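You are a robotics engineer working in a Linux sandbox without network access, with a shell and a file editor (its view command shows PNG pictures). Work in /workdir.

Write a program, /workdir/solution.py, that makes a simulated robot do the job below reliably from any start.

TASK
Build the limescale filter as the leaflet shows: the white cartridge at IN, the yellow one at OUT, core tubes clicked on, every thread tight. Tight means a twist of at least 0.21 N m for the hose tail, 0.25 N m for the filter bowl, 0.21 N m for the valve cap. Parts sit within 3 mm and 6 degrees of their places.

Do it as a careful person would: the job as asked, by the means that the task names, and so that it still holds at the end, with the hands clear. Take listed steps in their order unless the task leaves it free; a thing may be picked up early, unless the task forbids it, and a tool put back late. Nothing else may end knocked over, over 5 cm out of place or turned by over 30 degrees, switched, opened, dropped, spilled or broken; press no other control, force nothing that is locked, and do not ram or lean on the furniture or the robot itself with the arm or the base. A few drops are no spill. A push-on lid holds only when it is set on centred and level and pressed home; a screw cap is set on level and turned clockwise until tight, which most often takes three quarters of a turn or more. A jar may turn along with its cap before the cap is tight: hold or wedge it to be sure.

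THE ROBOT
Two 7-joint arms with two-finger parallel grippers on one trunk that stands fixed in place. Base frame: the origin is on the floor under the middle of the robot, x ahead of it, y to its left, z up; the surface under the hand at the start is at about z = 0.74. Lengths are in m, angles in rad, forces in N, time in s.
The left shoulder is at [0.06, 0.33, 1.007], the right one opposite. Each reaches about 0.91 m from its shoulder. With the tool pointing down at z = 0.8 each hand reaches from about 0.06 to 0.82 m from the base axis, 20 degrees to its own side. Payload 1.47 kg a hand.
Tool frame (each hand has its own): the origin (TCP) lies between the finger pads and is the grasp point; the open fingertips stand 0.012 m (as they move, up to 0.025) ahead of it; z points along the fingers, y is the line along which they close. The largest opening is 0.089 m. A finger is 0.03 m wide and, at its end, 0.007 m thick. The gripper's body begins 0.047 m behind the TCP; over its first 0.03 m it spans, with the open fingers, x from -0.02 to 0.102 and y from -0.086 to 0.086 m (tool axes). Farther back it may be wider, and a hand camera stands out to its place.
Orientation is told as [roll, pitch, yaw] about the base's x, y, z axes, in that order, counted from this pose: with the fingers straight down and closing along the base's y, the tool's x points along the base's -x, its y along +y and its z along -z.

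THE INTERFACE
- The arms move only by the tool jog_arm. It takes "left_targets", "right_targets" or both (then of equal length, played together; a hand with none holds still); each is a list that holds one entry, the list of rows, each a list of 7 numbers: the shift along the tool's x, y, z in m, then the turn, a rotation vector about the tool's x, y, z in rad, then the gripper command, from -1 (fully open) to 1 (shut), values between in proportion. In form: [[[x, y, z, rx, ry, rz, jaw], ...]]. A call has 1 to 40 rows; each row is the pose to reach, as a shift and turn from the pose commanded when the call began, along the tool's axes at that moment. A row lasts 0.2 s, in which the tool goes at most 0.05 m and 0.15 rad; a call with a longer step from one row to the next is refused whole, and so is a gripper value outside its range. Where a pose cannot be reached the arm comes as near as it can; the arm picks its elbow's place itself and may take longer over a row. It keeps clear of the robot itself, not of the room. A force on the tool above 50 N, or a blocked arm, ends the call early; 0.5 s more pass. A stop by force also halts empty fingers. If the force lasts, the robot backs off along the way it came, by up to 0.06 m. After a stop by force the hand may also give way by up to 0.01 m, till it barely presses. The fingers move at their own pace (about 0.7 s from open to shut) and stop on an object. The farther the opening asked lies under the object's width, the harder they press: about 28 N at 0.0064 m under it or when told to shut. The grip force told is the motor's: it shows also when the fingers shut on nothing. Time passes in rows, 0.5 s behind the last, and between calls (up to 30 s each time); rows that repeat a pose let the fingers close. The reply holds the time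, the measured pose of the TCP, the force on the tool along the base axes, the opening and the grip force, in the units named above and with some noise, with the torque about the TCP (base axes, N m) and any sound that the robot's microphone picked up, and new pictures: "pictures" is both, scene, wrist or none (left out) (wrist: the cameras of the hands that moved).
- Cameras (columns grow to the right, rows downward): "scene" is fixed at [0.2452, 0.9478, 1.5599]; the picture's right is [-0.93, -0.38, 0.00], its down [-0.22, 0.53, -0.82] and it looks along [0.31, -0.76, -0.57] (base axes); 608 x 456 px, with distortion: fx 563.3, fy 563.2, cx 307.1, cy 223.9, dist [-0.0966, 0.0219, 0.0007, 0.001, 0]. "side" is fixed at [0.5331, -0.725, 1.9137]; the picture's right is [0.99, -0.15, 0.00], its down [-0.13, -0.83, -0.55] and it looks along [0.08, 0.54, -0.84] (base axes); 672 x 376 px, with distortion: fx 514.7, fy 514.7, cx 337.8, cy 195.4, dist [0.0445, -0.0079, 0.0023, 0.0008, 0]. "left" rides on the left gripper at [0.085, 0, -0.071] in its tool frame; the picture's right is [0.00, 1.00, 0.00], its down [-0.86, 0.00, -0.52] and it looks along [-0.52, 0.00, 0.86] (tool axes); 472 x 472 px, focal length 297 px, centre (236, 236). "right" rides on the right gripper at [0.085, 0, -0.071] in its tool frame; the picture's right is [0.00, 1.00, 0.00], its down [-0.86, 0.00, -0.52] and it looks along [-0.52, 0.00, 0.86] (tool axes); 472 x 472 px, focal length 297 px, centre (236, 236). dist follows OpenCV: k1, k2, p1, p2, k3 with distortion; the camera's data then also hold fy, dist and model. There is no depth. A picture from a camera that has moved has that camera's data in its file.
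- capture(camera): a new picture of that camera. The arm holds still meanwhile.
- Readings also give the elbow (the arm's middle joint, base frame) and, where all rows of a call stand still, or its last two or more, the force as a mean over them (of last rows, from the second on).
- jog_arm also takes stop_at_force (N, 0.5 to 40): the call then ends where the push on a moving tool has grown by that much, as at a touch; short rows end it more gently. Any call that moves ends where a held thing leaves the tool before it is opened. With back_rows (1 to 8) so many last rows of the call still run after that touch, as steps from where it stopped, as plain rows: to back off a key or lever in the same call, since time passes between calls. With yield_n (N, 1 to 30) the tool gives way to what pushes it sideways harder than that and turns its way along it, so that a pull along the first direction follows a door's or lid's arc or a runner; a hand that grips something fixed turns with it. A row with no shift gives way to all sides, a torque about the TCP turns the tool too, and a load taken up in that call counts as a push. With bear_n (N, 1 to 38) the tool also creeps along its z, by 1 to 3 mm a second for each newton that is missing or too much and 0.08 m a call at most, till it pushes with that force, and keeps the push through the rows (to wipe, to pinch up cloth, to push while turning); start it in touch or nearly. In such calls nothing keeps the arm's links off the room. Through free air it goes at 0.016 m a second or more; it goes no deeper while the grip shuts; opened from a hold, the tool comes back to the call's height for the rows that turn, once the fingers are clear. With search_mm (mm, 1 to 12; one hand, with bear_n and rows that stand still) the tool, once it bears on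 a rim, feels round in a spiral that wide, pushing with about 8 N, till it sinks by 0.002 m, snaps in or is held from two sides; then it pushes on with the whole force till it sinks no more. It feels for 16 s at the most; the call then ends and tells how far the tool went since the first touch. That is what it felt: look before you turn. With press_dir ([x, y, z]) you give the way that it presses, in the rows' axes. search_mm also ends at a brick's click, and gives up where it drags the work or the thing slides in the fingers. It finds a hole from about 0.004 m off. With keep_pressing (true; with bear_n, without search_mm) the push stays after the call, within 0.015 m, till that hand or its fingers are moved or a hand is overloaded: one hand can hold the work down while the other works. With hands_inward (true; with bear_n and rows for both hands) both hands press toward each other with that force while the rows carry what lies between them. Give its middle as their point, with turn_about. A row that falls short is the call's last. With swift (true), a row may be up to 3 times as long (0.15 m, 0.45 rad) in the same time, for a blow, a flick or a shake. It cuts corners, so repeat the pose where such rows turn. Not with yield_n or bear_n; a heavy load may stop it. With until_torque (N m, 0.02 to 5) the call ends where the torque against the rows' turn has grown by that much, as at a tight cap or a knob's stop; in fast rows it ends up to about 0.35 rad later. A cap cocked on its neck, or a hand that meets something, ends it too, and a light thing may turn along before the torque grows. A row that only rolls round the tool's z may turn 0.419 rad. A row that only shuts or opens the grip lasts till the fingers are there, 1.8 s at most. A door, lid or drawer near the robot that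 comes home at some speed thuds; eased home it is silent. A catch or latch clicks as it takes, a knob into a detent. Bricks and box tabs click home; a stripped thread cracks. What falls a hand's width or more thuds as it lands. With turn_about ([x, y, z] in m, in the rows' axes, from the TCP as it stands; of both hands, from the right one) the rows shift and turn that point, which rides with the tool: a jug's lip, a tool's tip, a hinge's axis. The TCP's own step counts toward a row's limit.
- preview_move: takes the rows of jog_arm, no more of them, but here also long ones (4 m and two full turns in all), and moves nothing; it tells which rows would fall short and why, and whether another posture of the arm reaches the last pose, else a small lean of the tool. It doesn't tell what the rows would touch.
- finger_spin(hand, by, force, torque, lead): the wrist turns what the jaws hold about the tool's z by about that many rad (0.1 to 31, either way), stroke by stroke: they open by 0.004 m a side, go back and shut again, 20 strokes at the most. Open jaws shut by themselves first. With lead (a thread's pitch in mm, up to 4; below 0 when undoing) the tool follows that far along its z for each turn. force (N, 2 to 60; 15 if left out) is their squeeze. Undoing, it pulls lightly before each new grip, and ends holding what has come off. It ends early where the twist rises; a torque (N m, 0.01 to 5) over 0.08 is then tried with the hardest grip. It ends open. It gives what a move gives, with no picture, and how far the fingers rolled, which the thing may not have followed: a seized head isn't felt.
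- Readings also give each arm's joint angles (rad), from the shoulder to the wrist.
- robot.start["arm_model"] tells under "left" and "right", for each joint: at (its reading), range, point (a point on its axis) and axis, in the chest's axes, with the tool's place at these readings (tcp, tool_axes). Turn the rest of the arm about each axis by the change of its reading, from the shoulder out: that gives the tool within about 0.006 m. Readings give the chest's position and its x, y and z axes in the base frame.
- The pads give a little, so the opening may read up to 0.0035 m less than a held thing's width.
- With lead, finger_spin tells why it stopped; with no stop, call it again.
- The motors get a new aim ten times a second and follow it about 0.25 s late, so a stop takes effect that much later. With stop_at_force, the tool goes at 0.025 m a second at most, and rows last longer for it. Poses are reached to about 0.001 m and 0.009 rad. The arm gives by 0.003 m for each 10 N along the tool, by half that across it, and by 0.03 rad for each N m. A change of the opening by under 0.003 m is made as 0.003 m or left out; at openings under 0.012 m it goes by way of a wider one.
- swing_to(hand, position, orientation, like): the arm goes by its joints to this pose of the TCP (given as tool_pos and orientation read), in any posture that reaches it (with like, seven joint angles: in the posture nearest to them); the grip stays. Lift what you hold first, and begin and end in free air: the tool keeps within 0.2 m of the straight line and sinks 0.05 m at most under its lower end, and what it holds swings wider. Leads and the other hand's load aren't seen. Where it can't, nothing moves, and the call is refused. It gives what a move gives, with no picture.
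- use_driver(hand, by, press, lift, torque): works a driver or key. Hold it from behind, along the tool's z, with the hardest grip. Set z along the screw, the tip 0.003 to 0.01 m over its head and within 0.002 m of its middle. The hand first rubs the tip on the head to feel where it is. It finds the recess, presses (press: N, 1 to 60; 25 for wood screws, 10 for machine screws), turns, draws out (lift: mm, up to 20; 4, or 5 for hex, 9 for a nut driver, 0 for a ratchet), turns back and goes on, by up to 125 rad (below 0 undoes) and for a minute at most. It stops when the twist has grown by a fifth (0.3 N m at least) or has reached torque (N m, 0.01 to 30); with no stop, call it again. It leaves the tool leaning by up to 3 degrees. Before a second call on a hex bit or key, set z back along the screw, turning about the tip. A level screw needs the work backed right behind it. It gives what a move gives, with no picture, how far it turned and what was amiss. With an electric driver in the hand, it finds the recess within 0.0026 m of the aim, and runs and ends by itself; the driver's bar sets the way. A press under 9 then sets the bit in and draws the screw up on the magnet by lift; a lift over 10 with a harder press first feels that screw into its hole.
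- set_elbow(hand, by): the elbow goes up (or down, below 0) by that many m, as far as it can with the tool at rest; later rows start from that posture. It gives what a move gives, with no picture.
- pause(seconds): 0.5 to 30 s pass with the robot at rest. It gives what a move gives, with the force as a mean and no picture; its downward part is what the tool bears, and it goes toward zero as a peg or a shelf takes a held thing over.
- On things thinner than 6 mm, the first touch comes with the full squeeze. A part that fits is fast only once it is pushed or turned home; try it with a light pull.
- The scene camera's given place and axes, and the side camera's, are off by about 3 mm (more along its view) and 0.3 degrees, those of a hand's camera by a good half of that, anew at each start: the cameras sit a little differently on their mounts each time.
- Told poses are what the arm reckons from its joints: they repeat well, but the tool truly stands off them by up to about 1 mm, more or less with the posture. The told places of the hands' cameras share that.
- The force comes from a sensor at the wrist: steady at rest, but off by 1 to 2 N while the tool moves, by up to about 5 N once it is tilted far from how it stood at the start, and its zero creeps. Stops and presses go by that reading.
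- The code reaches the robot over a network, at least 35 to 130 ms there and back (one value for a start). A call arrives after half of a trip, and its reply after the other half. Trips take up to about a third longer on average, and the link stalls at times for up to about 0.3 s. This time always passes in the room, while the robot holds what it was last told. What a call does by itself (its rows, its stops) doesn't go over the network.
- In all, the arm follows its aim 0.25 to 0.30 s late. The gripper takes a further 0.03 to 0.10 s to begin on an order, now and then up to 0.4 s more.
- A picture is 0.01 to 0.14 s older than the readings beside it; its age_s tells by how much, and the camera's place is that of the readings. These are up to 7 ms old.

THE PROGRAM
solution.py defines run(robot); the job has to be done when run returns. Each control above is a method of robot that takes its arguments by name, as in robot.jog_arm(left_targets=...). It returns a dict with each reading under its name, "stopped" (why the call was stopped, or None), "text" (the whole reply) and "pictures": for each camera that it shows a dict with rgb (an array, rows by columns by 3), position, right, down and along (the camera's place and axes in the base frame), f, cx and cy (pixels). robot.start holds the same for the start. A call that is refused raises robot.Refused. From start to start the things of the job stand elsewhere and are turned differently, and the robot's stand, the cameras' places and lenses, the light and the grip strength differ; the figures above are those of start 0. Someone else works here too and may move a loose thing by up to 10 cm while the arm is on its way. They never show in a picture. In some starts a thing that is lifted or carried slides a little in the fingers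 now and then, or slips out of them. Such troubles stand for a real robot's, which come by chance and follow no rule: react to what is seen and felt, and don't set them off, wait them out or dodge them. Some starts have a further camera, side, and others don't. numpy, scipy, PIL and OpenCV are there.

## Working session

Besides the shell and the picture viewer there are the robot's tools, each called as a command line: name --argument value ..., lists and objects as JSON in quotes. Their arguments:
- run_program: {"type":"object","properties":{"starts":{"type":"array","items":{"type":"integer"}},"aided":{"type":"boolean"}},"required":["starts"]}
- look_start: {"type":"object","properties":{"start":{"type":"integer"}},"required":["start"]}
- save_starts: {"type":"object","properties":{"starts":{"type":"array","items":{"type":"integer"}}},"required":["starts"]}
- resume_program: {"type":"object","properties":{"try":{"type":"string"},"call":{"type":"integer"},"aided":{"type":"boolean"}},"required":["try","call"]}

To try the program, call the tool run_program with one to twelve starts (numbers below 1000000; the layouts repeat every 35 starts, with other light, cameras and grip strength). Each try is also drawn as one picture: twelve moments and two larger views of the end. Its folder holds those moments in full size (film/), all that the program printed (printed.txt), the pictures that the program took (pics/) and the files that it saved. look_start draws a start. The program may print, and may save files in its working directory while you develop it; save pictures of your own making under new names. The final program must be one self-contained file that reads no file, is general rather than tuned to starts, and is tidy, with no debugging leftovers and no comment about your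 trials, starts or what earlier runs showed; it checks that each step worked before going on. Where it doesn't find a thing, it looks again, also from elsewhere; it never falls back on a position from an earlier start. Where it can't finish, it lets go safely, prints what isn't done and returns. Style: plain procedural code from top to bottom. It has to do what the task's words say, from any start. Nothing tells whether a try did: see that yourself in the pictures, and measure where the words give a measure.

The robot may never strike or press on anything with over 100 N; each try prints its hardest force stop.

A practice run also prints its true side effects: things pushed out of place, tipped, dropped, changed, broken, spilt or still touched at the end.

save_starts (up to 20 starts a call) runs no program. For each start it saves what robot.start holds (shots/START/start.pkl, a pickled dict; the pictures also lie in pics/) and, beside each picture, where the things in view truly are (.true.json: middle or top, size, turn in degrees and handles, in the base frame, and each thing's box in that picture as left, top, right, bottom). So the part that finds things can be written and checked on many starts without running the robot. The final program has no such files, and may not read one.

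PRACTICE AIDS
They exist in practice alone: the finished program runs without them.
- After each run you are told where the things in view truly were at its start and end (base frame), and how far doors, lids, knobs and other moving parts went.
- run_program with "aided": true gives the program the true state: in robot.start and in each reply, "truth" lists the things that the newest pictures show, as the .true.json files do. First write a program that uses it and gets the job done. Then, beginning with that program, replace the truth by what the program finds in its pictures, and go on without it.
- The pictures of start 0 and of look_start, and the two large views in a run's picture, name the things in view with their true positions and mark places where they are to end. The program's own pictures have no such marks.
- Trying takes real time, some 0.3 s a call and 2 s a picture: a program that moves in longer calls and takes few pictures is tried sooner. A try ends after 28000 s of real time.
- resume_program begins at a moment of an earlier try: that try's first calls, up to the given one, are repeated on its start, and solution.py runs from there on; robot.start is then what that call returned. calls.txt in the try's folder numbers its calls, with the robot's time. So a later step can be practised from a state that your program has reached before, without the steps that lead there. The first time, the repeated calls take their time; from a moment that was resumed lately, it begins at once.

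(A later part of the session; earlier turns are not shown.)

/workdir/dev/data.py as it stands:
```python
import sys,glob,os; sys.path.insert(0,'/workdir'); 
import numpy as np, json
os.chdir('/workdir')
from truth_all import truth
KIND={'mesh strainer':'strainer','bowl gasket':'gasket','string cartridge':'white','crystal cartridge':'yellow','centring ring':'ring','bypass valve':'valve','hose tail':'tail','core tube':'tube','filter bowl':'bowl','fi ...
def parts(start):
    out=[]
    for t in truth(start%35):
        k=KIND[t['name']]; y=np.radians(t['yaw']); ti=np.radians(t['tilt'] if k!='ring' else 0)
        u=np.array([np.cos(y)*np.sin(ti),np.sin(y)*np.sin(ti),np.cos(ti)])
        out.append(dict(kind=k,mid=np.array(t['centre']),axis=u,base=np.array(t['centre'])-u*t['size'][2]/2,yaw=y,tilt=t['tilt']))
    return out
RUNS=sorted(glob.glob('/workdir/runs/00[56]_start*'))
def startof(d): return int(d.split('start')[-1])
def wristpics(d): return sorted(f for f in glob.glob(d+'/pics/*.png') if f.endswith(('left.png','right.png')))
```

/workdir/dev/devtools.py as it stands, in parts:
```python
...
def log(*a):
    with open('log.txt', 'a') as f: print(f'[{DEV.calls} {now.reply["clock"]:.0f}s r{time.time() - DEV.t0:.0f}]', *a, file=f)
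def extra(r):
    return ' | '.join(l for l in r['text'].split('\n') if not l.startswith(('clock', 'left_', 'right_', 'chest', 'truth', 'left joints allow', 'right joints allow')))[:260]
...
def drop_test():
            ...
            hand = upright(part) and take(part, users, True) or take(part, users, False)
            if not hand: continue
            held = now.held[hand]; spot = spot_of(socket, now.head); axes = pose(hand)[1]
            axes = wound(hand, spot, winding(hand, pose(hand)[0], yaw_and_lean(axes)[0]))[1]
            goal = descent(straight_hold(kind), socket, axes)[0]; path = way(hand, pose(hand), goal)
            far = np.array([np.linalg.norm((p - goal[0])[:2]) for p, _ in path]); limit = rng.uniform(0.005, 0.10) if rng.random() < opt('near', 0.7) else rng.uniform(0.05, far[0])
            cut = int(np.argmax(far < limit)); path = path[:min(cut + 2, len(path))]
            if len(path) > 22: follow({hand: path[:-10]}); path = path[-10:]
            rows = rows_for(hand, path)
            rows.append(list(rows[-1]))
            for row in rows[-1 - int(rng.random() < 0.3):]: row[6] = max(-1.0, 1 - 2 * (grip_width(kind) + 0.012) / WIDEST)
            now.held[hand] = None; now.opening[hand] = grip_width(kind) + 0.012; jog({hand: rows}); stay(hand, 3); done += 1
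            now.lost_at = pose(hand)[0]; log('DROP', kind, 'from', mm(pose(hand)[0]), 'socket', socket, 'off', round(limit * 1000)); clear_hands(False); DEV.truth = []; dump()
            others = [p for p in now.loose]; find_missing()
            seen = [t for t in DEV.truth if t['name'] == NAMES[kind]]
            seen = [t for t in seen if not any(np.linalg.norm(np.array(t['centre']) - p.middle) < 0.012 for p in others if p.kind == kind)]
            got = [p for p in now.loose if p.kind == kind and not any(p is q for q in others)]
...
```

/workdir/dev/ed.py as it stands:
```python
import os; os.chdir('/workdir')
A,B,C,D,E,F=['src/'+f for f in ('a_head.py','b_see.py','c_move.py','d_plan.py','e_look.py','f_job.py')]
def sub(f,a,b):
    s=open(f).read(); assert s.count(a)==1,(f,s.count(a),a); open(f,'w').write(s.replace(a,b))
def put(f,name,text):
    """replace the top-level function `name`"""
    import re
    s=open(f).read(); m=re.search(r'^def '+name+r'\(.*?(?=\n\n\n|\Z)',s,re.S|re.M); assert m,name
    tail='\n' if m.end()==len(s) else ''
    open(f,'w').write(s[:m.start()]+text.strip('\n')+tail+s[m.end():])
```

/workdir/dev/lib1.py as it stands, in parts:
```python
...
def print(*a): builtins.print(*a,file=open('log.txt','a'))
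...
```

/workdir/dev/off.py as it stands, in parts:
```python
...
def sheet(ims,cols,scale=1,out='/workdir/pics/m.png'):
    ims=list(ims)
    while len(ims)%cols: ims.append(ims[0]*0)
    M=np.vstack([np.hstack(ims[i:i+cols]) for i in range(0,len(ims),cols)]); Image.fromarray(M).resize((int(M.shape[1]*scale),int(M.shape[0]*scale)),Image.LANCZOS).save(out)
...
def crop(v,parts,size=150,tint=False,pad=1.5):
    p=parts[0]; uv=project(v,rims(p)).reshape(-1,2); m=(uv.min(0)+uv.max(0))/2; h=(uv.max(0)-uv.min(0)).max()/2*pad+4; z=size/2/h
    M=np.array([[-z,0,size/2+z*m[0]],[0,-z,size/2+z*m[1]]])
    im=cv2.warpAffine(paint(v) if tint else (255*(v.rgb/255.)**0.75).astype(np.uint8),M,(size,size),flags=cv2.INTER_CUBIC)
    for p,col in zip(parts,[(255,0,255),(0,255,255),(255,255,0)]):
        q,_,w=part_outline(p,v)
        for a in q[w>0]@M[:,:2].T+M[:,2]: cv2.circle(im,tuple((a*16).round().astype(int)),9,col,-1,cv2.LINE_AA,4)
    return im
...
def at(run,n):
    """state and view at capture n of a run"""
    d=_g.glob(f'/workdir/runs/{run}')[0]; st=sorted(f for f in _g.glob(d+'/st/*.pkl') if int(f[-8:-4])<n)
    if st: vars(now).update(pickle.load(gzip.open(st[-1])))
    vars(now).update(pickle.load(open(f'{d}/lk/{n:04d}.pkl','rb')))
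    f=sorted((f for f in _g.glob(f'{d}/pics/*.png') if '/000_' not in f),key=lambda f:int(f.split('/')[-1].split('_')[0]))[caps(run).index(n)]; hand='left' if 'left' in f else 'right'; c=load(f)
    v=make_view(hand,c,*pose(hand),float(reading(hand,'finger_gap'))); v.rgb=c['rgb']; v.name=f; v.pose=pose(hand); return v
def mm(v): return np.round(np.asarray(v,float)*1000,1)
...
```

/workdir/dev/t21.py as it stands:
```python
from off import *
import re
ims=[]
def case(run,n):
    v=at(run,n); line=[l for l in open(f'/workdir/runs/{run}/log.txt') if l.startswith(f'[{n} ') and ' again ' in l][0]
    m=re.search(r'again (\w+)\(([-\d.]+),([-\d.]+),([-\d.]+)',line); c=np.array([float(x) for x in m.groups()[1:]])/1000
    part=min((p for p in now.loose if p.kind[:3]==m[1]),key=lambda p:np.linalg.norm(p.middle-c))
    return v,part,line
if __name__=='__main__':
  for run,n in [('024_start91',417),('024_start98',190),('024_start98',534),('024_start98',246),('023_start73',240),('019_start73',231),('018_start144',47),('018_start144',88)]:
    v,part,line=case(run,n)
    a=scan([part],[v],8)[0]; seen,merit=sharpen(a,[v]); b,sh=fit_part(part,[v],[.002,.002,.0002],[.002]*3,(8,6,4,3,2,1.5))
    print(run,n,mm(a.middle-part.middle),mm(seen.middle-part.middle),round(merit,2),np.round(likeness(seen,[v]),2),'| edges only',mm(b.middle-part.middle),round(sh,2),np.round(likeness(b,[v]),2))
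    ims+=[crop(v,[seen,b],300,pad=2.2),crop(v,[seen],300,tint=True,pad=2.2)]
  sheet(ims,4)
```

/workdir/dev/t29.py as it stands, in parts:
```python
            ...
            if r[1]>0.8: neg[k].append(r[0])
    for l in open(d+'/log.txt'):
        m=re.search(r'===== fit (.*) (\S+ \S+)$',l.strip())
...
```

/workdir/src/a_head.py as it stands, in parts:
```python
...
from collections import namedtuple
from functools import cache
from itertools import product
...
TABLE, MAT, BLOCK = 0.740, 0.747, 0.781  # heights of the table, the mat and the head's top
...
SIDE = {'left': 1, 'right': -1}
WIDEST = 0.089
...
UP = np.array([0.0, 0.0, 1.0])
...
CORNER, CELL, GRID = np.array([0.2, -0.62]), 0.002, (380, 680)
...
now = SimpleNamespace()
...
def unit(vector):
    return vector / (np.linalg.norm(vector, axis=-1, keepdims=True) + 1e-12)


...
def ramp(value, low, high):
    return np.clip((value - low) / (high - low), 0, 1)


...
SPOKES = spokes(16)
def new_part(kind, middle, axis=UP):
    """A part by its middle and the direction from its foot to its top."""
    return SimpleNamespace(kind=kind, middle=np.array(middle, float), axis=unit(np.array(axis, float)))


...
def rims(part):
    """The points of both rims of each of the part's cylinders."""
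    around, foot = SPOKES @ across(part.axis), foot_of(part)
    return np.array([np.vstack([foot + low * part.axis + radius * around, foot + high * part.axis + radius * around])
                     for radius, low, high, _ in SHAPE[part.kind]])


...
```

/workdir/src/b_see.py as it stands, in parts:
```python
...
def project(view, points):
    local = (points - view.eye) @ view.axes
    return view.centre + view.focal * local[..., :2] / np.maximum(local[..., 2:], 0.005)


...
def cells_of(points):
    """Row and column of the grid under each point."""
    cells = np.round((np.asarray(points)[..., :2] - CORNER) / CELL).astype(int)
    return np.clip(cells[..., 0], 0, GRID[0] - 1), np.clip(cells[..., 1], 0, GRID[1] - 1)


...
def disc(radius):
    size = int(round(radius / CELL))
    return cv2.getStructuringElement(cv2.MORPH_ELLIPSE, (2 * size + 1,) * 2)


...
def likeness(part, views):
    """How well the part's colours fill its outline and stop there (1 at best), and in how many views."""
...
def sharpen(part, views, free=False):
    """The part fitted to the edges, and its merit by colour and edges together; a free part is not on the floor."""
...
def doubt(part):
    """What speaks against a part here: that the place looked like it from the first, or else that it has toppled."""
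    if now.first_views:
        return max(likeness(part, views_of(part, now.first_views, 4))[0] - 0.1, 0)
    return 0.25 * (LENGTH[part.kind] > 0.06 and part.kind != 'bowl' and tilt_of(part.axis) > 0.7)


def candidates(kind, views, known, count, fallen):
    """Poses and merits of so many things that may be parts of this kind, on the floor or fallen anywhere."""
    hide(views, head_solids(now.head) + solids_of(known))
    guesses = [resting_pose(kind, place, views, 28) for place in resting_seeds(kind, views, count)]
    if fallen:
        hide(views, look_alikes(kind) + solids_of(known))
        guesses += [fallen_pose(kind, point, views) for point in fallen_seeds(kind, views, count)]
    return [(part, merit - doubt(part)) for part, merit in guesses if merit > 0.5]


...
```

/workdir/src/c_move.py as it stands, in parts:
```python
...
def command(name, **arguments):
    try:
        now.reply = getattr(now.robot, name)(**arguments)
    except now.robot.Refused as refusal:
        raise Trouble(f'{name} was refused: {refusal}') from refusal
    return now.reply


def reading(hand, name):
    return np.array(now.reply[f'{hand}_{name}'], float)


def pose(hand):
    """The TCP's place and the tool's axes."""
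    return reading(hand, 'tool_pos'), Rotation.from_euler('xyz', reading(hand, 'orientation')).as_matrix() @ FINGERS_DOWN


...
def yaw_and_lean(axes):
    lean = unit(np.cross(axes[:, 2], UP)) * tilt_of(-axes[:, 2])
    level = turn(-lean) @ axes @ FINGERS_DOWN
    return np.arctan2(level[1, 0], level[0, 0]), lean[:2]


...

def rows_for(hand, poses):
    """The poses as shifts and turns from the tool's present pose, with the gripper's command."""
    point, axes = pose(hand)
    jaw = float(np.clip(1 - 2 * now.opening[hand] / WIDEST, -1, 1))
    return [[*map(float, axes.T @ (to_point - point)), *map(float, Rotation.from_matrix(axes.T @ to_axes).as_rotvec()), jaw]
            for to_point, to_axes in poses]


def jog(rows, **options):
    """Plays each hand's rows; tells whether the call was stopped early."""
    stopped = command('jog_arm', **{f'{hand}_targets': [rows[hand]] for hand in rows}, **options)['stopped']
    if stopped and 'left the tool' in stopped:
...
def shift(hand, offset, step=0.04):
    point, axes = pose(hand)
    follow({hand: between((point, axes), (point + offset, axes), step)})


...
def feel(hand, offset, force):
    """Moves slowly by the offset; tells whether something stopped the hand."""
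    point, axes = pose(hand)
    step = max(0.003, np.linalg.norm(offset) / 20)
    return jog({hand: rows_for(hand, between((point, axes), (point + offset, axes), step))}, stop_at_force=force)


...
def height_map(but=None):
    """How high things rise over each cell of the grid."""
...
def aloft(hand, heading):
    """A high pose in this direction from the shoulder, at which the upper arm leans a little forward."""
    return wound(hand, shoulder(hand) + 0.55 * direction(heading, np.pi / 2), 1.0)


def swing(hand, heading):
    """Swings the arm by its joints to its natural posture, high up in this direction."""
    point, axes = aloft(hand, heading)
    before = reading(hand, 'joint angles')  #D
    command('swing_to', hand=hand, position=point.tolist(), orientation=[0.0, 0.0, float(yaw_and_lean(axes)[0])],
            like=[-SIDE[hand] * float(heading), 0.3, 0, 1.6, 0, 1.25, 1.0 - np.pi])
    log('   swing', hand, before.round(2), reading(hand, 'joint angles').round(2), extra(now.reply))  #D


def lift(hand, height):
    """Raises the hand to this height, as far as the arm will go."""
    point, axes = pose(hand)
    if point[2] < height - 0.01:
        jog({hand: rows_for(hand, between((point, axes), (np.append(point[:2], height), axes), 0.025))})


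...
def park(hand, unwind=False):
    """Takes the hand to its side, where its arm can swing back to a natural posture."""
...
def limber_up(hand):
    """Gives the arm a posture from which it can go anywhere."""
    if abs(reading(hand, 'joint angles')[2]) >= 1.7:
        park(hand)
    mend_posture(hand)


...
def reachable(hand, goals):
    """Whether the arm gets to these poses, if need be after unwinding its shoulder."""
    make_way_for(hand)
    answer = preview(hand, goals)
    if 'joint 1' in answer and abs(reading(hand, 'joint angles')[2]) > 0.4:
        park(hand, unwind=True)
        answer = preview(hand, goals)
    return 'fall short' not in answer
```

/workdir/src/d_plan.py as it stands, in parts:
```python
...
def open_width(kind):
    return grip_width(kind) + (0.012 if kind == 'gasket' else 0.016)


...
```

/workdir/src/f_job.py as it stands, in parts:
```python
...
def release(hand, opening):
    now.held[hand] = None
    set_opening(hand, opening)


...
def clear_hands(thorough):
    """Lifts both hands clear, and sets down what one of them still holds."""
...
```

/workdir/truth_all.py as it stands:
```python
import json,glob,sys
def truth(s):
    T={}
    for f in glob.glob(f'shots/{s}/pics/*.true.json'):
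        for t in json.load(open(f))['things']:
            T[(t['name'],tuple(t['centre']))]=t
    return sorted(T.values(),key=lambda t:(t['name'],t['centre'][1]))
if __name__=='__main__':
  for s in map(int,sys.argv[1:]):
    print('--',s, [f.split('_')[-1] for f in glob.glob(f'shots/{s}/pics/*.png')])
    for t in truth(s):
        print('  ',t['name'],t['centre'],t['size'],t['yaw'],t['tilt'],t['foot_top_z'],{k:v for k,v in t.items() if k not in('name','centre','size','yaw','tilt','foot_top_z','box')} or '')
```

```bash
cd /workdir && cat > solution.py <<'EOF'
import numpy as np
def run(robot):
    r=robot.start
    print(r['right_tool_pos'],r['right_orientation'],r['right_joint angles'],r['right_elbow'],r['right_finger_gap'])
    p,o=list(r['right_tool_pos']),list(r['right_orientation'])
    for by in (0.1,-0.1,-0.1,0.2):
        r=robot.set_elbow(hand='right',by=by); print(by,r['right_joint angles'],r['right_elbow'],r['text'][-200:])
    for dp,like in (([0,0,0],[0.35,0.3,0,1.6,0,1.25,-2.14]),([0,0,0.05],[0.35,0.3,0,1.6,0,1.25,-2.14]),([0.03,0,0],[0.35,0.3,0,1.6,0,1.25,-2.14]),([-0.1,0,0],[0.35,0.0,0,1.9,0,1.25,-2.14]),([0,0,-0.08],[0.35,0.3,0,1.6,0,1.25,-2.14]),([0,0,0],None)):
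        try:
            kw={'like':like} if like else {}
            r=robot.swing_to(hand='right',position=[float(a+b) for a,b in zip(p,dp)],orientation=[float(a) for a in o],**kw); print('ok',dp,like,r['right_joint angles']); break
        except robot.Refused as e: print('no',dp,like,e)
EOF
```

```text
(no output)
```

resume_program --try "runs/027_start192" --call 91

```text
start 192: the program ran to its end; ended at 150 s after 10 calls; force stops 0; side effects: scale bowl1 is still touched; picture: runs/028_start192/film.png
truly, at the start (base frame, m): filter head middle [0.651, 0.082, 0.772], turned -90.0 degrees; mesh strainer middle [0.408, 0.075, 0.751], turned -160.0 degrees; bowl gasket middle [0.64, 0.382, 0.757], turned -90.0 degrees; string cartridge middle [0.702, -0.219, 0.779], turned -4.0 degrees; centring ring middle [0.5, 0.357, 0.753], turned 72.0 degrees; mesh strainer middle [0.544, 0.101, 0.758], turned -150.0 degrees; bowl gasket middle [0.64, -0.218, 0.757], turned -90.0 degrees; crystal cartridge middle [0.63, 0.292, 0.779], turned -90.0 degrees; centring ring middle [0.529, -0.233, 0.753], turned -33.0 degrees; bypass valve middle [0.451, 0.086, 0.752], turned -17.0 degrees; hose tail middle [0.485, 0.162, 0.763], turned 179.0 degrees; core tube middle [0.555, 0.297, 0.784], turned -90.0 degrees; filter bowl middle [0.723, 0.308, 0.774], turned 113.0 degrees; hose tail middle [0.459, -0.055, 0.754], turned -160.0 degrees; core tube middle [0.555, -0.133, 0.784], turned -90.0 degrees; filter bowl middle [0.78, -0.226, 0.771], turned -34.0 degrees
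truly, at the end (base frame, m): filter head middle [0.651, 0.082, 0.772], turned -90.0 degrees; mesh strainer middle [0.408, 0.075, 0.751], turned -160.0 degrees; bowl gasket middle [0.64, 0.382, 0.757], turned -90.0 degrees; string cartridge middle [0.702, -0.219, 0.779], turned -4.0 degrees; centring ring middle [0.5, 0.357, 0.753], turned 72.0 degrees; mesh strainer middle [0.544, 0.101, 0.758], turned -150.0 degrees; bowl gasket middle [0.64, -0.218, 0.757], turned -90.0 degrees; crystal cartridge middle [0.63, 0.292, 0.779], turned -90.0 degrees; centring ring middle [0.529, -0.233, 0.753], turned -33.0 degrees; bypass valve middle [0.451, 0.086, 0.752], turned -17.0 degrees; hose tail middle [0.485, 0.157, 0.763], turned -97.0 degrees; core tube middle [0.555, 0.297, 0.784], turned -90.0 degrees; filter bowl middle [0.725, 0.309, 0.774], turned 42.0 degrees; hose tail middle [0.459, -0.055, 0.754], turned -160.0 degrees; core tube middle [0.555, -0.133, 0.784], turned -90.0 degrees; filter bowl middle [0.575, -0.515, 0.991], turned 86.0 degrees
[0.5759, -0.5183, 1.0068] [0.0, -0.002, -1.351] [1.916, -0.447, -2.051, 1.599, -0.405, 1.346, -1.871] [0.1541, -0.4542, 1.261] 0.0511
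0.1 [2.32, -0.283, -2.592, 1.614, -0.155, 1.286, -2.037] [0.1648, -0.4028, 1.276] ow: [0.1648, -0.4028, 1.276]
right hand out of reach, approached as far as the arm can: row 1
chest position: [-0.0001, -0.0001, 1.0069]
chest axes: [[1.0, 0.0, 0.0], [0.0, 1.0, 0.0], [0.0, 0.0, 1.0]]
-0.1 [1.775, -0.963, -1.48, 1.539, -0.96, 1.665, -1.559] [0.159, -0.5521, 1.1779] 3, -1.48, 1.539, -0.96, 1.665, -1.559]
right_elbow: [0.159, -0.5521, 1.1779]
chest position: [0.0, -0.0002, 1.0069]
chest axes: [[1.0, -0.0001, -0.0001], [0.0001, 1.0, 0.0001], [0.0001, -0.0001, 1.0]]
-0.1 [1.927, -1.408, -1.075, 1.503, -1.417, 2.072, -1.421] [0.2032, -0.5809, 1.079] : [1.927, -1.408, -1.075, 1.503, -1.417, 2.072, -1.421]
right_elbow: [0.2032, -0.5809, 1.079]
chest position: [-0.0001, -0.0001, 1.0069]
chest axes: [[1.0, 0.0, 0.0], [0.0, 1.0, 0.0], [0.0, 0.0, 1.0]]
0.2 [2.18, -0.319, -2.419, 1.607, -0.213, 1.3, -1.998] [0.1617, -0.416, 1.2729] les: [2.18, -0.319, -2.419, 1.607, -0.213, 1.3, -1.998]
right_elbow: [0.1617, -0.416, 1.2729]
chest position: [-0.0001, -0.0001, 1.0069]
chest axes: [[1.0, 0.0, 0.0], [0.0, 1.0, 0.0], [0.0, 0.0, 1.0]]
no [0, 0, 0] [0.35, 0.3, 0, 1.6, 0, 1.25, -2.14] it found no way there; nothing moved
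no [0, 0, 0.05] [0.35, 0.3, 0, 1.6, 0, 1.25, -2.14] it found no way there; nothing moved
no [0.03, 0, 0] [0.35, 0.3, 0, 1.6, 0, 1.25, -2.14] it found no way there; nothing moved
no [-0.1, 0, 0] [0.35, 0.0, 0, 1.9, 0, 1.25, -2.14] it found no way there; nothing moved
no [0, 0, -0.08] [0.35, 0.3, 0, 1.6, 0, 1.25, -2.14] it found no way there; nothing moved
ok [0, 0, 0] None [2.108, -0.339, -2.323, 1.609, -0.258, 1.304, -1.967]
```

```bash
cd /workdir && grep -H -E "   swing|REFUSED" runs/01[5-9]*/log.txt runs/02[0-7]*/log.txt | grep -v 027_start192 | sed 's/runs\///; s/\/log.txt//; s/ r[0-9]*\]/]/' | cut -c1-170 | head -70; grep -c "" runs/027_start192/log.txt; tail -5 runs/027_start192/log.txt | cut -c1-200
```

```text
026_start179:[60 115s]    swing left [ 1.89 -0.48 -2.    1.59 -0.45  1.36 -1.85] [-0.34  0.25 -0.01  1.62 -0.    1.28 -2.14] 
027_start186:[62 118s]    swing right [ 1.89 -0.47 -2.    1.59 -0.44  1.36 -1.85] [-0.35  0.25 -0.    1.62 -0.    1.27 -2.14] 
027_start186:[111 203s]    swing left [ 2.22 -0.3  -2.47  1.62 -0.19  1.29 -2.01] [-0.35  0.25 -0.    1.61 -0.    1.28 -2.14] 
027_start188:[52 98s]    swing right [ 2.   -0.39 -2.19  1.6  -0.33  1.32 -1.93] [-0.35  0.25 -0.    1.61  0.    1.28 -2.14] 
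027_start189:[49 92s]    swing right [ 2.32 -0.29 -2.58  1.61 -0.16  1.3  -2.03] [-0.35  0.25  0.    1.61  0.    1.28 -2.14] 
027_start190:[239 413s]    swing right [-1.37  0.82  1.52  1.55 -0.82  1.55 -1.63] [-0.35  0.25  0.    1.61  0.    1.28 -2.14] 
027_start191:[142 241s]    swing right [ 2.19 -0.31 -2.43  1.61 -0.22  1.3  -2.  ] [-0.34  0.25 -0.01  1.61  0.    1.28 -2.14] 
027_start193:[60 109s]    swing right [ 1.81 -0.61 -1.82  1.57 -0.6   1.43 -1.76] [-0.34  0.25 -0.01  1.61  0.    1.28 -2.14] 
62
[98 150s r405] REFUSED swing_to it found no way there; nothing moved
[100 159s r438]    NOTE heard: thud, thud
[102 164s r441]    swing left [-0.34  0.25 -0.    1.61  0.    1.28 -2.14] [-0.34  0.25 -0.01  1.61  0.    1.28 -2.14] 
[104 168s r452]    swing right [ 1.9  -0.48 -2.05  1.68 -0.44  1.26 -1.84] [-0.34  0.25 -0.01  1.61  0.    1.28 -2.14] 
[104 168s r452] END real 452
```

```bash
cd /workdir && for r in 186 188 189 193 191; do echo "## $r"; grep -B3 -A1 "   swing" runs/027_start$r/log.txt | cut -c1-150; done; grep -c swing_to runs/02[0-4]*/calls.txt
```

```text
## 186
[55 101s r239] put [392.  -15.7 805.3] [-1.57 -1.03  0.  ]
[57 108s r256]    touched True [ 1.1  1.5 -1.5]
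[60 110s r262]    again bow(393.4,-20.9,779.5) -> bow(395.1,-23.3,779.4) 1.01
[62 118s r280]    swing right [ 1.89 -0.47 -2.    1.59 -0.44  1.36 -1.85] [-0.35  0.25 -0.    1.62 -0.    1.27 -2.14] 
[63 118s r282]    preview left hand would fall short: row 10, 11, 12 (row 10: joint 7 at its end (1 is at the shoulder); short by 0.006 m and 1.187 ra
--
[106 192s r455]    touched True [ 0.1 -1.  -1.2]
[109 194s r461]    again rin(407.6,-125.2,746.0) -> rin(420.7,-115.1,746.1) 0.56
[109 194s r461] REGRIPPED ring
[111 203s r477]    swing left [ 2.22 -0.3  -2.47  1.62 -0.19  1.29 -2.01] [-0.35  0.25 -0.    1.61 -0.    1.28 -2.14] 
[112 203s r479] grip bow(395.1,-23.3,779.4) right merit 3.00 [395.1 -23.3 807.2] [-0.71  0.    0.  ] [ 0.   0.  27.8] [-0. -0. -1.]
## 188
[47 87s r225]    again bow(392.2,3.6,766.6 t90 y-44) -> bow(394.0,6.7,766.6 t89 y-44) 1.08
[48 87s r231]    preview right hand would fall short: row 10, 11 (row 10: joint 7 at its end (1 is at the shoulder); short by 0.001 m and 0.628 rad; a
[49 87s r234]    preview right hand would fall short: row 10, 11 (row 10: joint 7 at its end (1 is at the shoulder); short by 0.001 m and 0.593 rad; a
[52 98s r249]    swing right [ 2.   -0.39 -2.19  1.6  -0.33  1.32 -1.93] [-0.35  0.25 -0.    1.61  0.    1.28 -2.14] 
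[53 98s r249] grip bow(394.0,6.7,766.6 t89 y-44) left merit 4.81 [407.5  -6.5 782.8] [2.37 0.36 0.37] [-8.5  0.  23.3] [ 0.87  0.   -0.5 ]
## 189
[41 70s r182] put [399.2 -67.2 793.5] [-0.79 -0.65 -0.65]
[44 80s r207]    touched True [-0.1 -0.3 -5.1]
[47 83s r214]    again bow(406.4,-73.9,779.5) -> bow(406.3,-76.4,779.4) 0.92
[49 92s r227]    swing right [ 2.32 -0.29 -2.58  1.61 -0.16  1.3  -2.03] [-0.35  0.25  0.    1.61  0.    1.28 -2.14] 
[50 92s r228] grip yel(642.0,269.2,778.8 m1.09) left merit 3.00 [642.  269.2 807.1] [-2.05  0.   -0.  ] [ 0.   0.  28.4] [-0. -0. -1.]
## 193
[51 86s r222] put [ 408.  -313.5  777.1] [ 1.57 -0.25  0.  ]
[54 95s r245]    touched True [-0.3  0.7 -1.8]
[57 97s r252]    again bow(407.7,-315.3,765.7 t90 y-90) -> bow(411.9,-314.5,765.6 t91 y-90) 1.02
[60 109s r274]    swing right [ 1.81 -0.61 -1.82  1.57 -0.6   1.43 -1.76] [-0.34  0.25 -0.01  1.61  0.    1.28 -2.14] 
[61 109s r275] grip bow(411.9,-314.5,765.6 t91 y-90) right merit 4.76 [ 411.8 -329.9  773.7] [-1.58  1.06 -0.01] [ 0.5  0.  17.3] [-0.5   0.   -0.87]
## 191
[136 227s r551]    touched True [0.  0.1 2.7]
[139 230s r558]    again tai(404.1,-210.6,764.5) -> tai(402.6,-201.2,764.5) 0.62
[139 230s r558] REGRIPPED gasket
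[142 241s r579]    swing right [ 2.19 -0.31 -2.43  1.61 -0.22  1.3  -2.  ] [-0.34  0.25 -0.01  1.61  0.    1.28 -2.14] 
[143 241s r579] grip tub(554.2,196.9,784.5 m1.23) left merit 3.00 [554.2 196.9 817. ] [-2.89 -0.    0.  ] [ 0.   0.  32.5] [-0. -0. -1.]
runs/020_start56/calls.txt:0
runs/020_start59/calls.txt:0
runs/020_start73/calls.txt:0
runs/020_start81/calls.txt:0
runs/021_start56/calls.txt:0
runs/021_start59/calls.txt:0
runs/021_start73/calls.txt:0
runs/021_start81/calls.txt:0
runs/022_start56/calls.txt:0
runs/022_start59/calls.txt:0
runs/022_start81/calls.txt:0
runs/022_start93/calls.txt:0
runs/023_start56/calls.txt:0
runs/023_start59/calls.txt:1
runs/023_start73/calls.txt:0
runs/023_start93/calls.txt:1
runs/024_start102/calls.txt:0
runs/024_start91/calls.txt:0
runs/024_start94/calls.txt:1
runs/024_start98/calls.txt:2
```

```bash
cd /workdir/dev && cat > e48.py <<'EOF'
from ed import *
put(C,'rows_for','''
def rows_for(hand, poses):
    """The poses as shifts and turns from the tool's present pose, with the gripper's command."""
    (point, axes), rows, last = pose(hand), [], np.zeros(3)
    jaw = np.clip(1 - 2 * now.opening[hand] / WIDEST, -1, 1)
    for to_point, to_axes in poses:
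        rotation = Rotation.from_matrix(axes.T @ to_axes).as_rotvec()
        last = min(rotation, rotation - 2 * np.pi * unit(rotation), key=lambda way_round: np.linalg.norm(way_round - last))
        rows.append(np.hstack([axes.T @ (to_point - point), last, jaw]).tolist())
    return rows
''')
put(C,'swing','''
def swing(hand, heading):
    """Swings the arm by its joints to its natural posture, high up in this direction; with a load it may refuse."""
    point, axes = aloft(hand, heading)
    before = reading(hand, 'joint angles')  #D
    with suppress(Trouble):
        command('swing_to', hand=hand, position=point.tolist(), orientation=[0.0, 0.0, float(yaw_and_lean(axes)[0])],
                like=[-SIDE[hand] * float(heading), 0.3, 0, 1.6, 0, 1.25, 1.0 - np.pi])
    log('   swing', hand, before.round(2), reading(hand, 'joint angles').round(2), extra(now.reply))  #D
''')
sub(A,'from functools import cache','from contextlib import suppress\nfrom functools import cache')
sub(C,"    if abs(reading(hand, 'joint angles')[2]) >= 1.7:\n","    if abs(reading(hand, 'joint angles')[2]) >= 1.7 and not now.held[hand]:\n")
sub(C,"    if 'joint 1' in answer and abs(reading(hand, 'joint angles')[2]) > 0.4:\n","    if 'joint 1' in answer and abs(reading(hand, 'joint angles')[2]) > 0.4 and not now.held[hand]:\n")
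sub(B,'''    return [(part, merit - doubt(part)) for part, merit in guesses if merit > 0.5]
''','''    heights = cv2.dilate(height_map() - now.clutter.astype(np.float32), disc(0.008))
    return [(part, merit - doubt(part) - ramp(gap_under(part, heights), 0.01, 0.03))
            for part, merit in guesses if merit > 0.5]
''')
sub(B,'''def candidates(kind''','''def gap_under(part, heights):
    """How far the part would float over what could bear it."""
    ends = rims(part).reshape(-1, 2, len(SPOKES), 3)
    points = np.concatenate([ends, ends.mean(axis=1, keepdims=True)], axis=1)
    return (points[..., 2] - heights[cells_of(points)]).min()


def candidates(kind''')
put(F,'let_go','''
def set_down_anywhere(hand):
    """Lowers the held part just as it is held, in the middle of the widest bare stretch of the table."""
    room = ndimage.distance_transform_edt((now.bare > 0) & (height_map() < TABLE + 0.001))
    spot = CORNER + CELL * np.array(np.unravel_index(room.argmax(), GRID))
    lift(hand, 0.97)
    shift(hand, np.append(spot - pose(hand)[0][:2], 0))
    if feel(hand, (TABLE - pose(hand)[0][2]) * UP, 3):
        release(hand, open_width(now.held[hand].kind))


def let_go():
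    """Leaves both hands empty and at their sides."""
    for attempt in range(4):
        try:
            for hand in SIDE:
                if attempt > 1 and now.held[hand]:
                    set_down_anywhere(hand)
            clear_hands(thorough=attempt > 0)
            for hand in SIDE:
                park(hand)
            return
        except Trouble as trouble:
            print(f'Trouble: {trouble}.')
''')
EOF
python3 e48.py; cat > t32.py <<'EOF'
from off import *
ims=[]
for run,n,kind,mid in [('027_start186',109,'ring',(.4076,-.1252,.746)),('027_start191',139,'tail',(.4041,-.2106,.7645))]:
    v=at(run,n); p=new_part(kind,mid); q=now.loose[-1]
    seen,m=sharpen(p,[v]); print(mm(seen.middle),m,likeness(seen,[v]))
    ims+=[crop(v,[p,seen],300,pad=2.5),crop(v,[p],300,tint=True,pad=2.5)]
sheet(ims,4)
EOF
python3 t32.py
```

```text
[ 408.8 -123.2  746.1] 0.3148042636775633 (0.2658385932445526, 0.9978505969047546)
[ 404.5 -210.1  764.5] -0.0005880982544053809 (-0.12279042601585388, 0.9974243640899658)
```

View /workdir/pics/m.png

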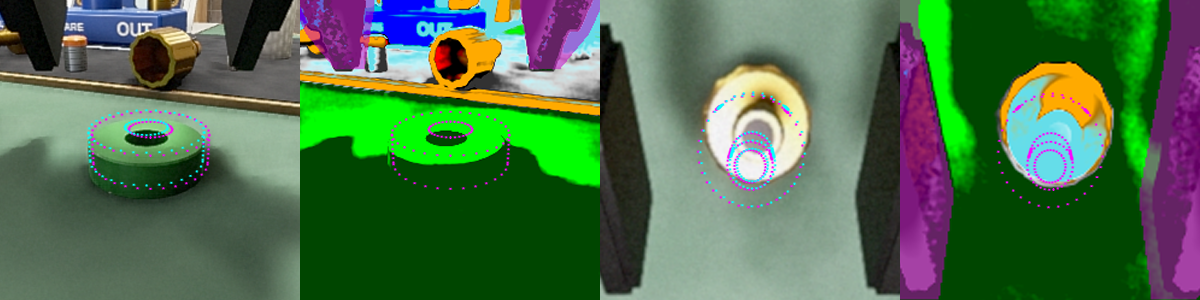

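```bash
cd /workdir/dev && grep -h "again tai" ../runs/02*/log.txt | awk '{print $NF}' | sort -n | head -20 | tr '\n' ' '; echo; grep -H "again" ../runs/02[3-7]*/log.txt | awk '$NF<0.75' | cut -c9-150; cat > t33.py <<'EOF'
from off import *
v=at('027_start191',139); p=new_part('tail',(.4026,-.2012,.7645)); c=project(v,p.middle).round().astype(int); print(c,v.eye)
print(v.rgb[c[1]-30:c[1]+31:10,c[0]-30:c[0]+31:15].reshape(7,-1))
EOF
python3 t33.py
```

```text
0.13 0.53 0.62 0.69 0.76 0.78 0.8 0.8 0.81 0.81 0.83 0.83 0.84 0.88 0.89 0.91 0.95 0.95 0.97 0.97 
023_start73/log.txt:[240 354s r703]    again rin(408.2,180.1,746.0) -> rin(402.1,182.4,746.0) 0.57
023_start93/log.txt:[350 532s r1056]    search the left tool went since the first touch: [-0.0006, -0.0012, -0.0031] | stopped in row 2 (left 
023_start93/log.txt:[371 626s r1361]    again bow(443.7,-43.1,779.5) -> bow(442.2,-41.0,779.5) 0.73
023_start93/log.txt:[416 685s r1568]    search the left tool went since the first touch: [0.002, 0.0009, -0.003] | stopped in row 2 (left hand
024_start102/log.txt:[40 77s r164]    again bow(503.3,-231.5,771.4 t90 y9 m1.18) -> bow(494.6,-231.7,770.1 t90 y9) 0.72
024_start102/log.txt:[132 230s r464]    again cap(422.8,-20.9,752.3 m1.03) -> cap(418.4,-26.1,752.3) 0.01
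024_start102/log.txt:[195 377s r857]    again tai(526.1,-159.1,762.5 t92 y-68 m1.03) -> tai(521.6,-152.0,762.5 t88 y-69) 0.13
024_start102/log.txt:[227 417s r935]    again tai(525.3,-159.6,762.7 t90 y-68 m1.13) -> tai(516.6,-136.3,762.7 t91 y112) 0.53
024_start91/log.txt:[417 878s r2115]    again rin(497.5,352.5,750.6 m1.04) -> rin(491.8,355.8,750.9 t6 y-176) 0.43
024_start98/log.txt:[119 189s r340]    again val(406.5,-266.8,752.0) -> val(405.9,-264.3,752.0) 0.71
024_start98/log.txt:[190 296s r585]    again cap(407.8,-268.0,752.5) -> cap(403.3,-261.4,752.5) 0.34
024_start98/log.txt:[246 458s r984]    again tai(407.0,-269.4,764.5) -> tai(406.2,-268.3,764.5) 0.69
024_start98/log.txt:[512 1006s r2199]    again rin(408.1,-267.6,746.0) -> rin(406.0,-267.4,745.9) 0.72
024_start98/log.txt:[534 1031s r2246]    again bow(472.4,531.6,779.5) -> bow(474.1,529.4,779.5) 0.66
024_start98/log.txt:[579 1186s r2693]    again bow(410.0,-105.5,779.3) -> bow(411.3,-108.3,779.3) 0.71
025_start176/log.txt:[59 100s r176]    again bow(716.0,317.1,786.2 m0.99) -> bow(720.9,325.9,786.2) 0.19
026_start177/log.txt:[66 117s r254]    again cap(542.9,-88.0,759.4 m1.19) -> cap(541.1,-98.3,759.4) 0.49
026_start177/log.txt:[69 119s r260]    again cap(541.1,-98.3,759.4 m1.19) -> cap(534.8,-89.2,759.4) 0.26
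026_start181/log.txt:[124 206s r455]    again whi(629.3,-77.9,778.9 m1.05) -> whi(632.2,-68.4,778.9) 0.02
027_start186/log.txt:[109 194s r461]    again rin(407.6,-125.2,746.0) -> rin(420.7,-115.1,746.1) 0.56
027_start186/log.txt:[190 362s r799]    again val(600.1,101.3,758.8 m1.04) -> val(600.8,101.1,758.8) 0.6
027_start190/log.txt:[124 209s r508]    again cap(501.8,177.4,752.5 m1.07) -> cap(501.6,176.9,752.5) 0.01
027_start191/log.txt:[139 230s r558]    again tai(404.1,-210.6,764.5) -> tai(402.6,-201.2,764.5) 0.62
027_start193/log.txt:[168 297s r698]    again cap(516.1,193.9,759.6 m0.92) -> cap(513.8,194.9,759.6) 0.72
[232 368] [ 0.39676066 -0.19084939  0.93805065]
[[ 90 117  94  87  87  66 239 239 237 118 118  87 114 141 118]
 [ 82 103  85 237 239 215 242 240 235 235 236 237 101 123  99]
 [ 97 114  95 224 215 179 130 122 123 239 235 221  94  94  68]
 [102 113  92 238 221 128 160 150 141 243 242 236  72  65  37]
 [ 75  98  80 230 201  99  72  45   3 238 235 210  53  58  42]
 [ 78 101  83 239 224 135 241 226 131 240 235 179  57  69  55]
 [102 129 108  43  59  45  37  34  12  61  78  63  63  80  66]]
```

```bash
cd /workdir/dev && cat t22.py; cat data.py | head -60; ls ../runs | tr '\n' ' '
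```

```text
from t21 import *
import glob
ims=[]; res=[]
for d in sorted(glob.glob('/workdir/runs/01[89]_*')+glob.glob('/workdir/runs/02[34]_*')):
    run=d.split('/')[-1]
    for l in open(d+'/log.txt'):
        if ' again ' not in l: continue
        n=int(l[1:].split()[0])
        try: v,part,line=case(run,n)
        except Exception as e: continue
        m=re.search(r'-> \w+\(([-\d.]+),([-\d.]+),([-\d.]+)( t(\d+) y(-?\d+))?.* ([-\d.]+)$',line.strip()); old=new_part(part.kind,np.array([float(x) for x in m.groups()[:3]])/1000,direction(*np.radians([float(m[6]),float(m[5])])) if m[4] else UP); om=float(m[7])
        prior=part.middle.copy()
        try: see_again(part,v); ok=1
        except Trouble: ok=0
        mer=sharpen(part,[v])[1]; dd=np.linalg.norm(part.middle-old.middle); res.append((part.kind,mer,om,dd))
        if dd>0.0015 or not ok:
            print(len(ims),run,n,part.kind,'old',om,'new',round(mer,2),ok,'diff',mm(part.middle-old.middle),'from prior',mm(part.middle-prior),flush=True); im=crop(v,[old,part],210,pad=1.6); cv2.putText(im,str(len(ims)),(4,14),0,0.5,(255,255,0),1); ims.append(im)
print(len(res)); sheet(ims,6)
for k in SHAPE: print(k,np.round(sorted(r[1] for r in res if r[0]==k)[:8],2))
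import sys,glob,os; sys.path.insert(0,'/workdir'); 
import numpy as np, json
os.chdir('/workdir')
from truth_all import truth
KIND={'mesh strainer':'strainer','bowl gasket':'gasket','string cartridge':'white','crystal cartridge':'yellow','centring ring':'ring','bypass valve':'valve','hose tail':'tail','core tube':'tube','filter bowl':'bowl','filter head':'head'}
def parts(start):
    out=[]
    for t in truth(start%35):
        k=KIND[t['name']]; y=np.radians(t['yaw']); ti=np.radians(t['tilt'] if k!='ring' else 0)
        u=np.array([np.cos(y)*np.sin(ti),np.sin(y)*np.sin(ti),np.cos(ti)])
        out.append(dict(kind=k,mid=np.array(t['centre']),axis=u,base=np.array(t['centre'])-u*t['size'][2]/2,yaw=y,tilt=t['tilt']))
    return out
RUNS=sorted(glob.glob('/workdir/runs/00[56]_start*'))
def startof(d): return int(d.split('start')[-1])
def wristpics(d): return sorted(f for f in glob.glob(d+'/pics/*.png') if f.endswith(('left.png','right.png')))
003_start0 004_start0 005_start10 005_start24 005_start3 005_start4 006_start37 006_start40 006_start41 006_start43 006_start47 006_start50 006_start51 006_start58 006_start60 006_start63 006_start66 006_start67 007_start2 008_start2 009_start2 010_start2 011_start2 012_start2 013_start2 014_start2 015_start2 016_start2 017_start107 017_start2 017_start37 017_start72 018_start142 018_start144 019_start56 019_start59 019_start73 019_start93 020_start56 020_start59 020_start73 020_start81 021_start56 021_start59 021_start73 021_start81 022_start56 022_start59 022_start81 022_start93 023_start56 023_start59 023_start73 023_start93 024_start102 024_start91 024_start94 024_start98 025_start175 025_start176 025_start180 025_start207 026_start177 026_start178 026_start179 026_start181 026_start182 026_start183 026_start184 026_start185 027_start186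 027_start187 027_start188 027_start189 027_start190 027_start191 027_start192 027_start193 028_start192 
```

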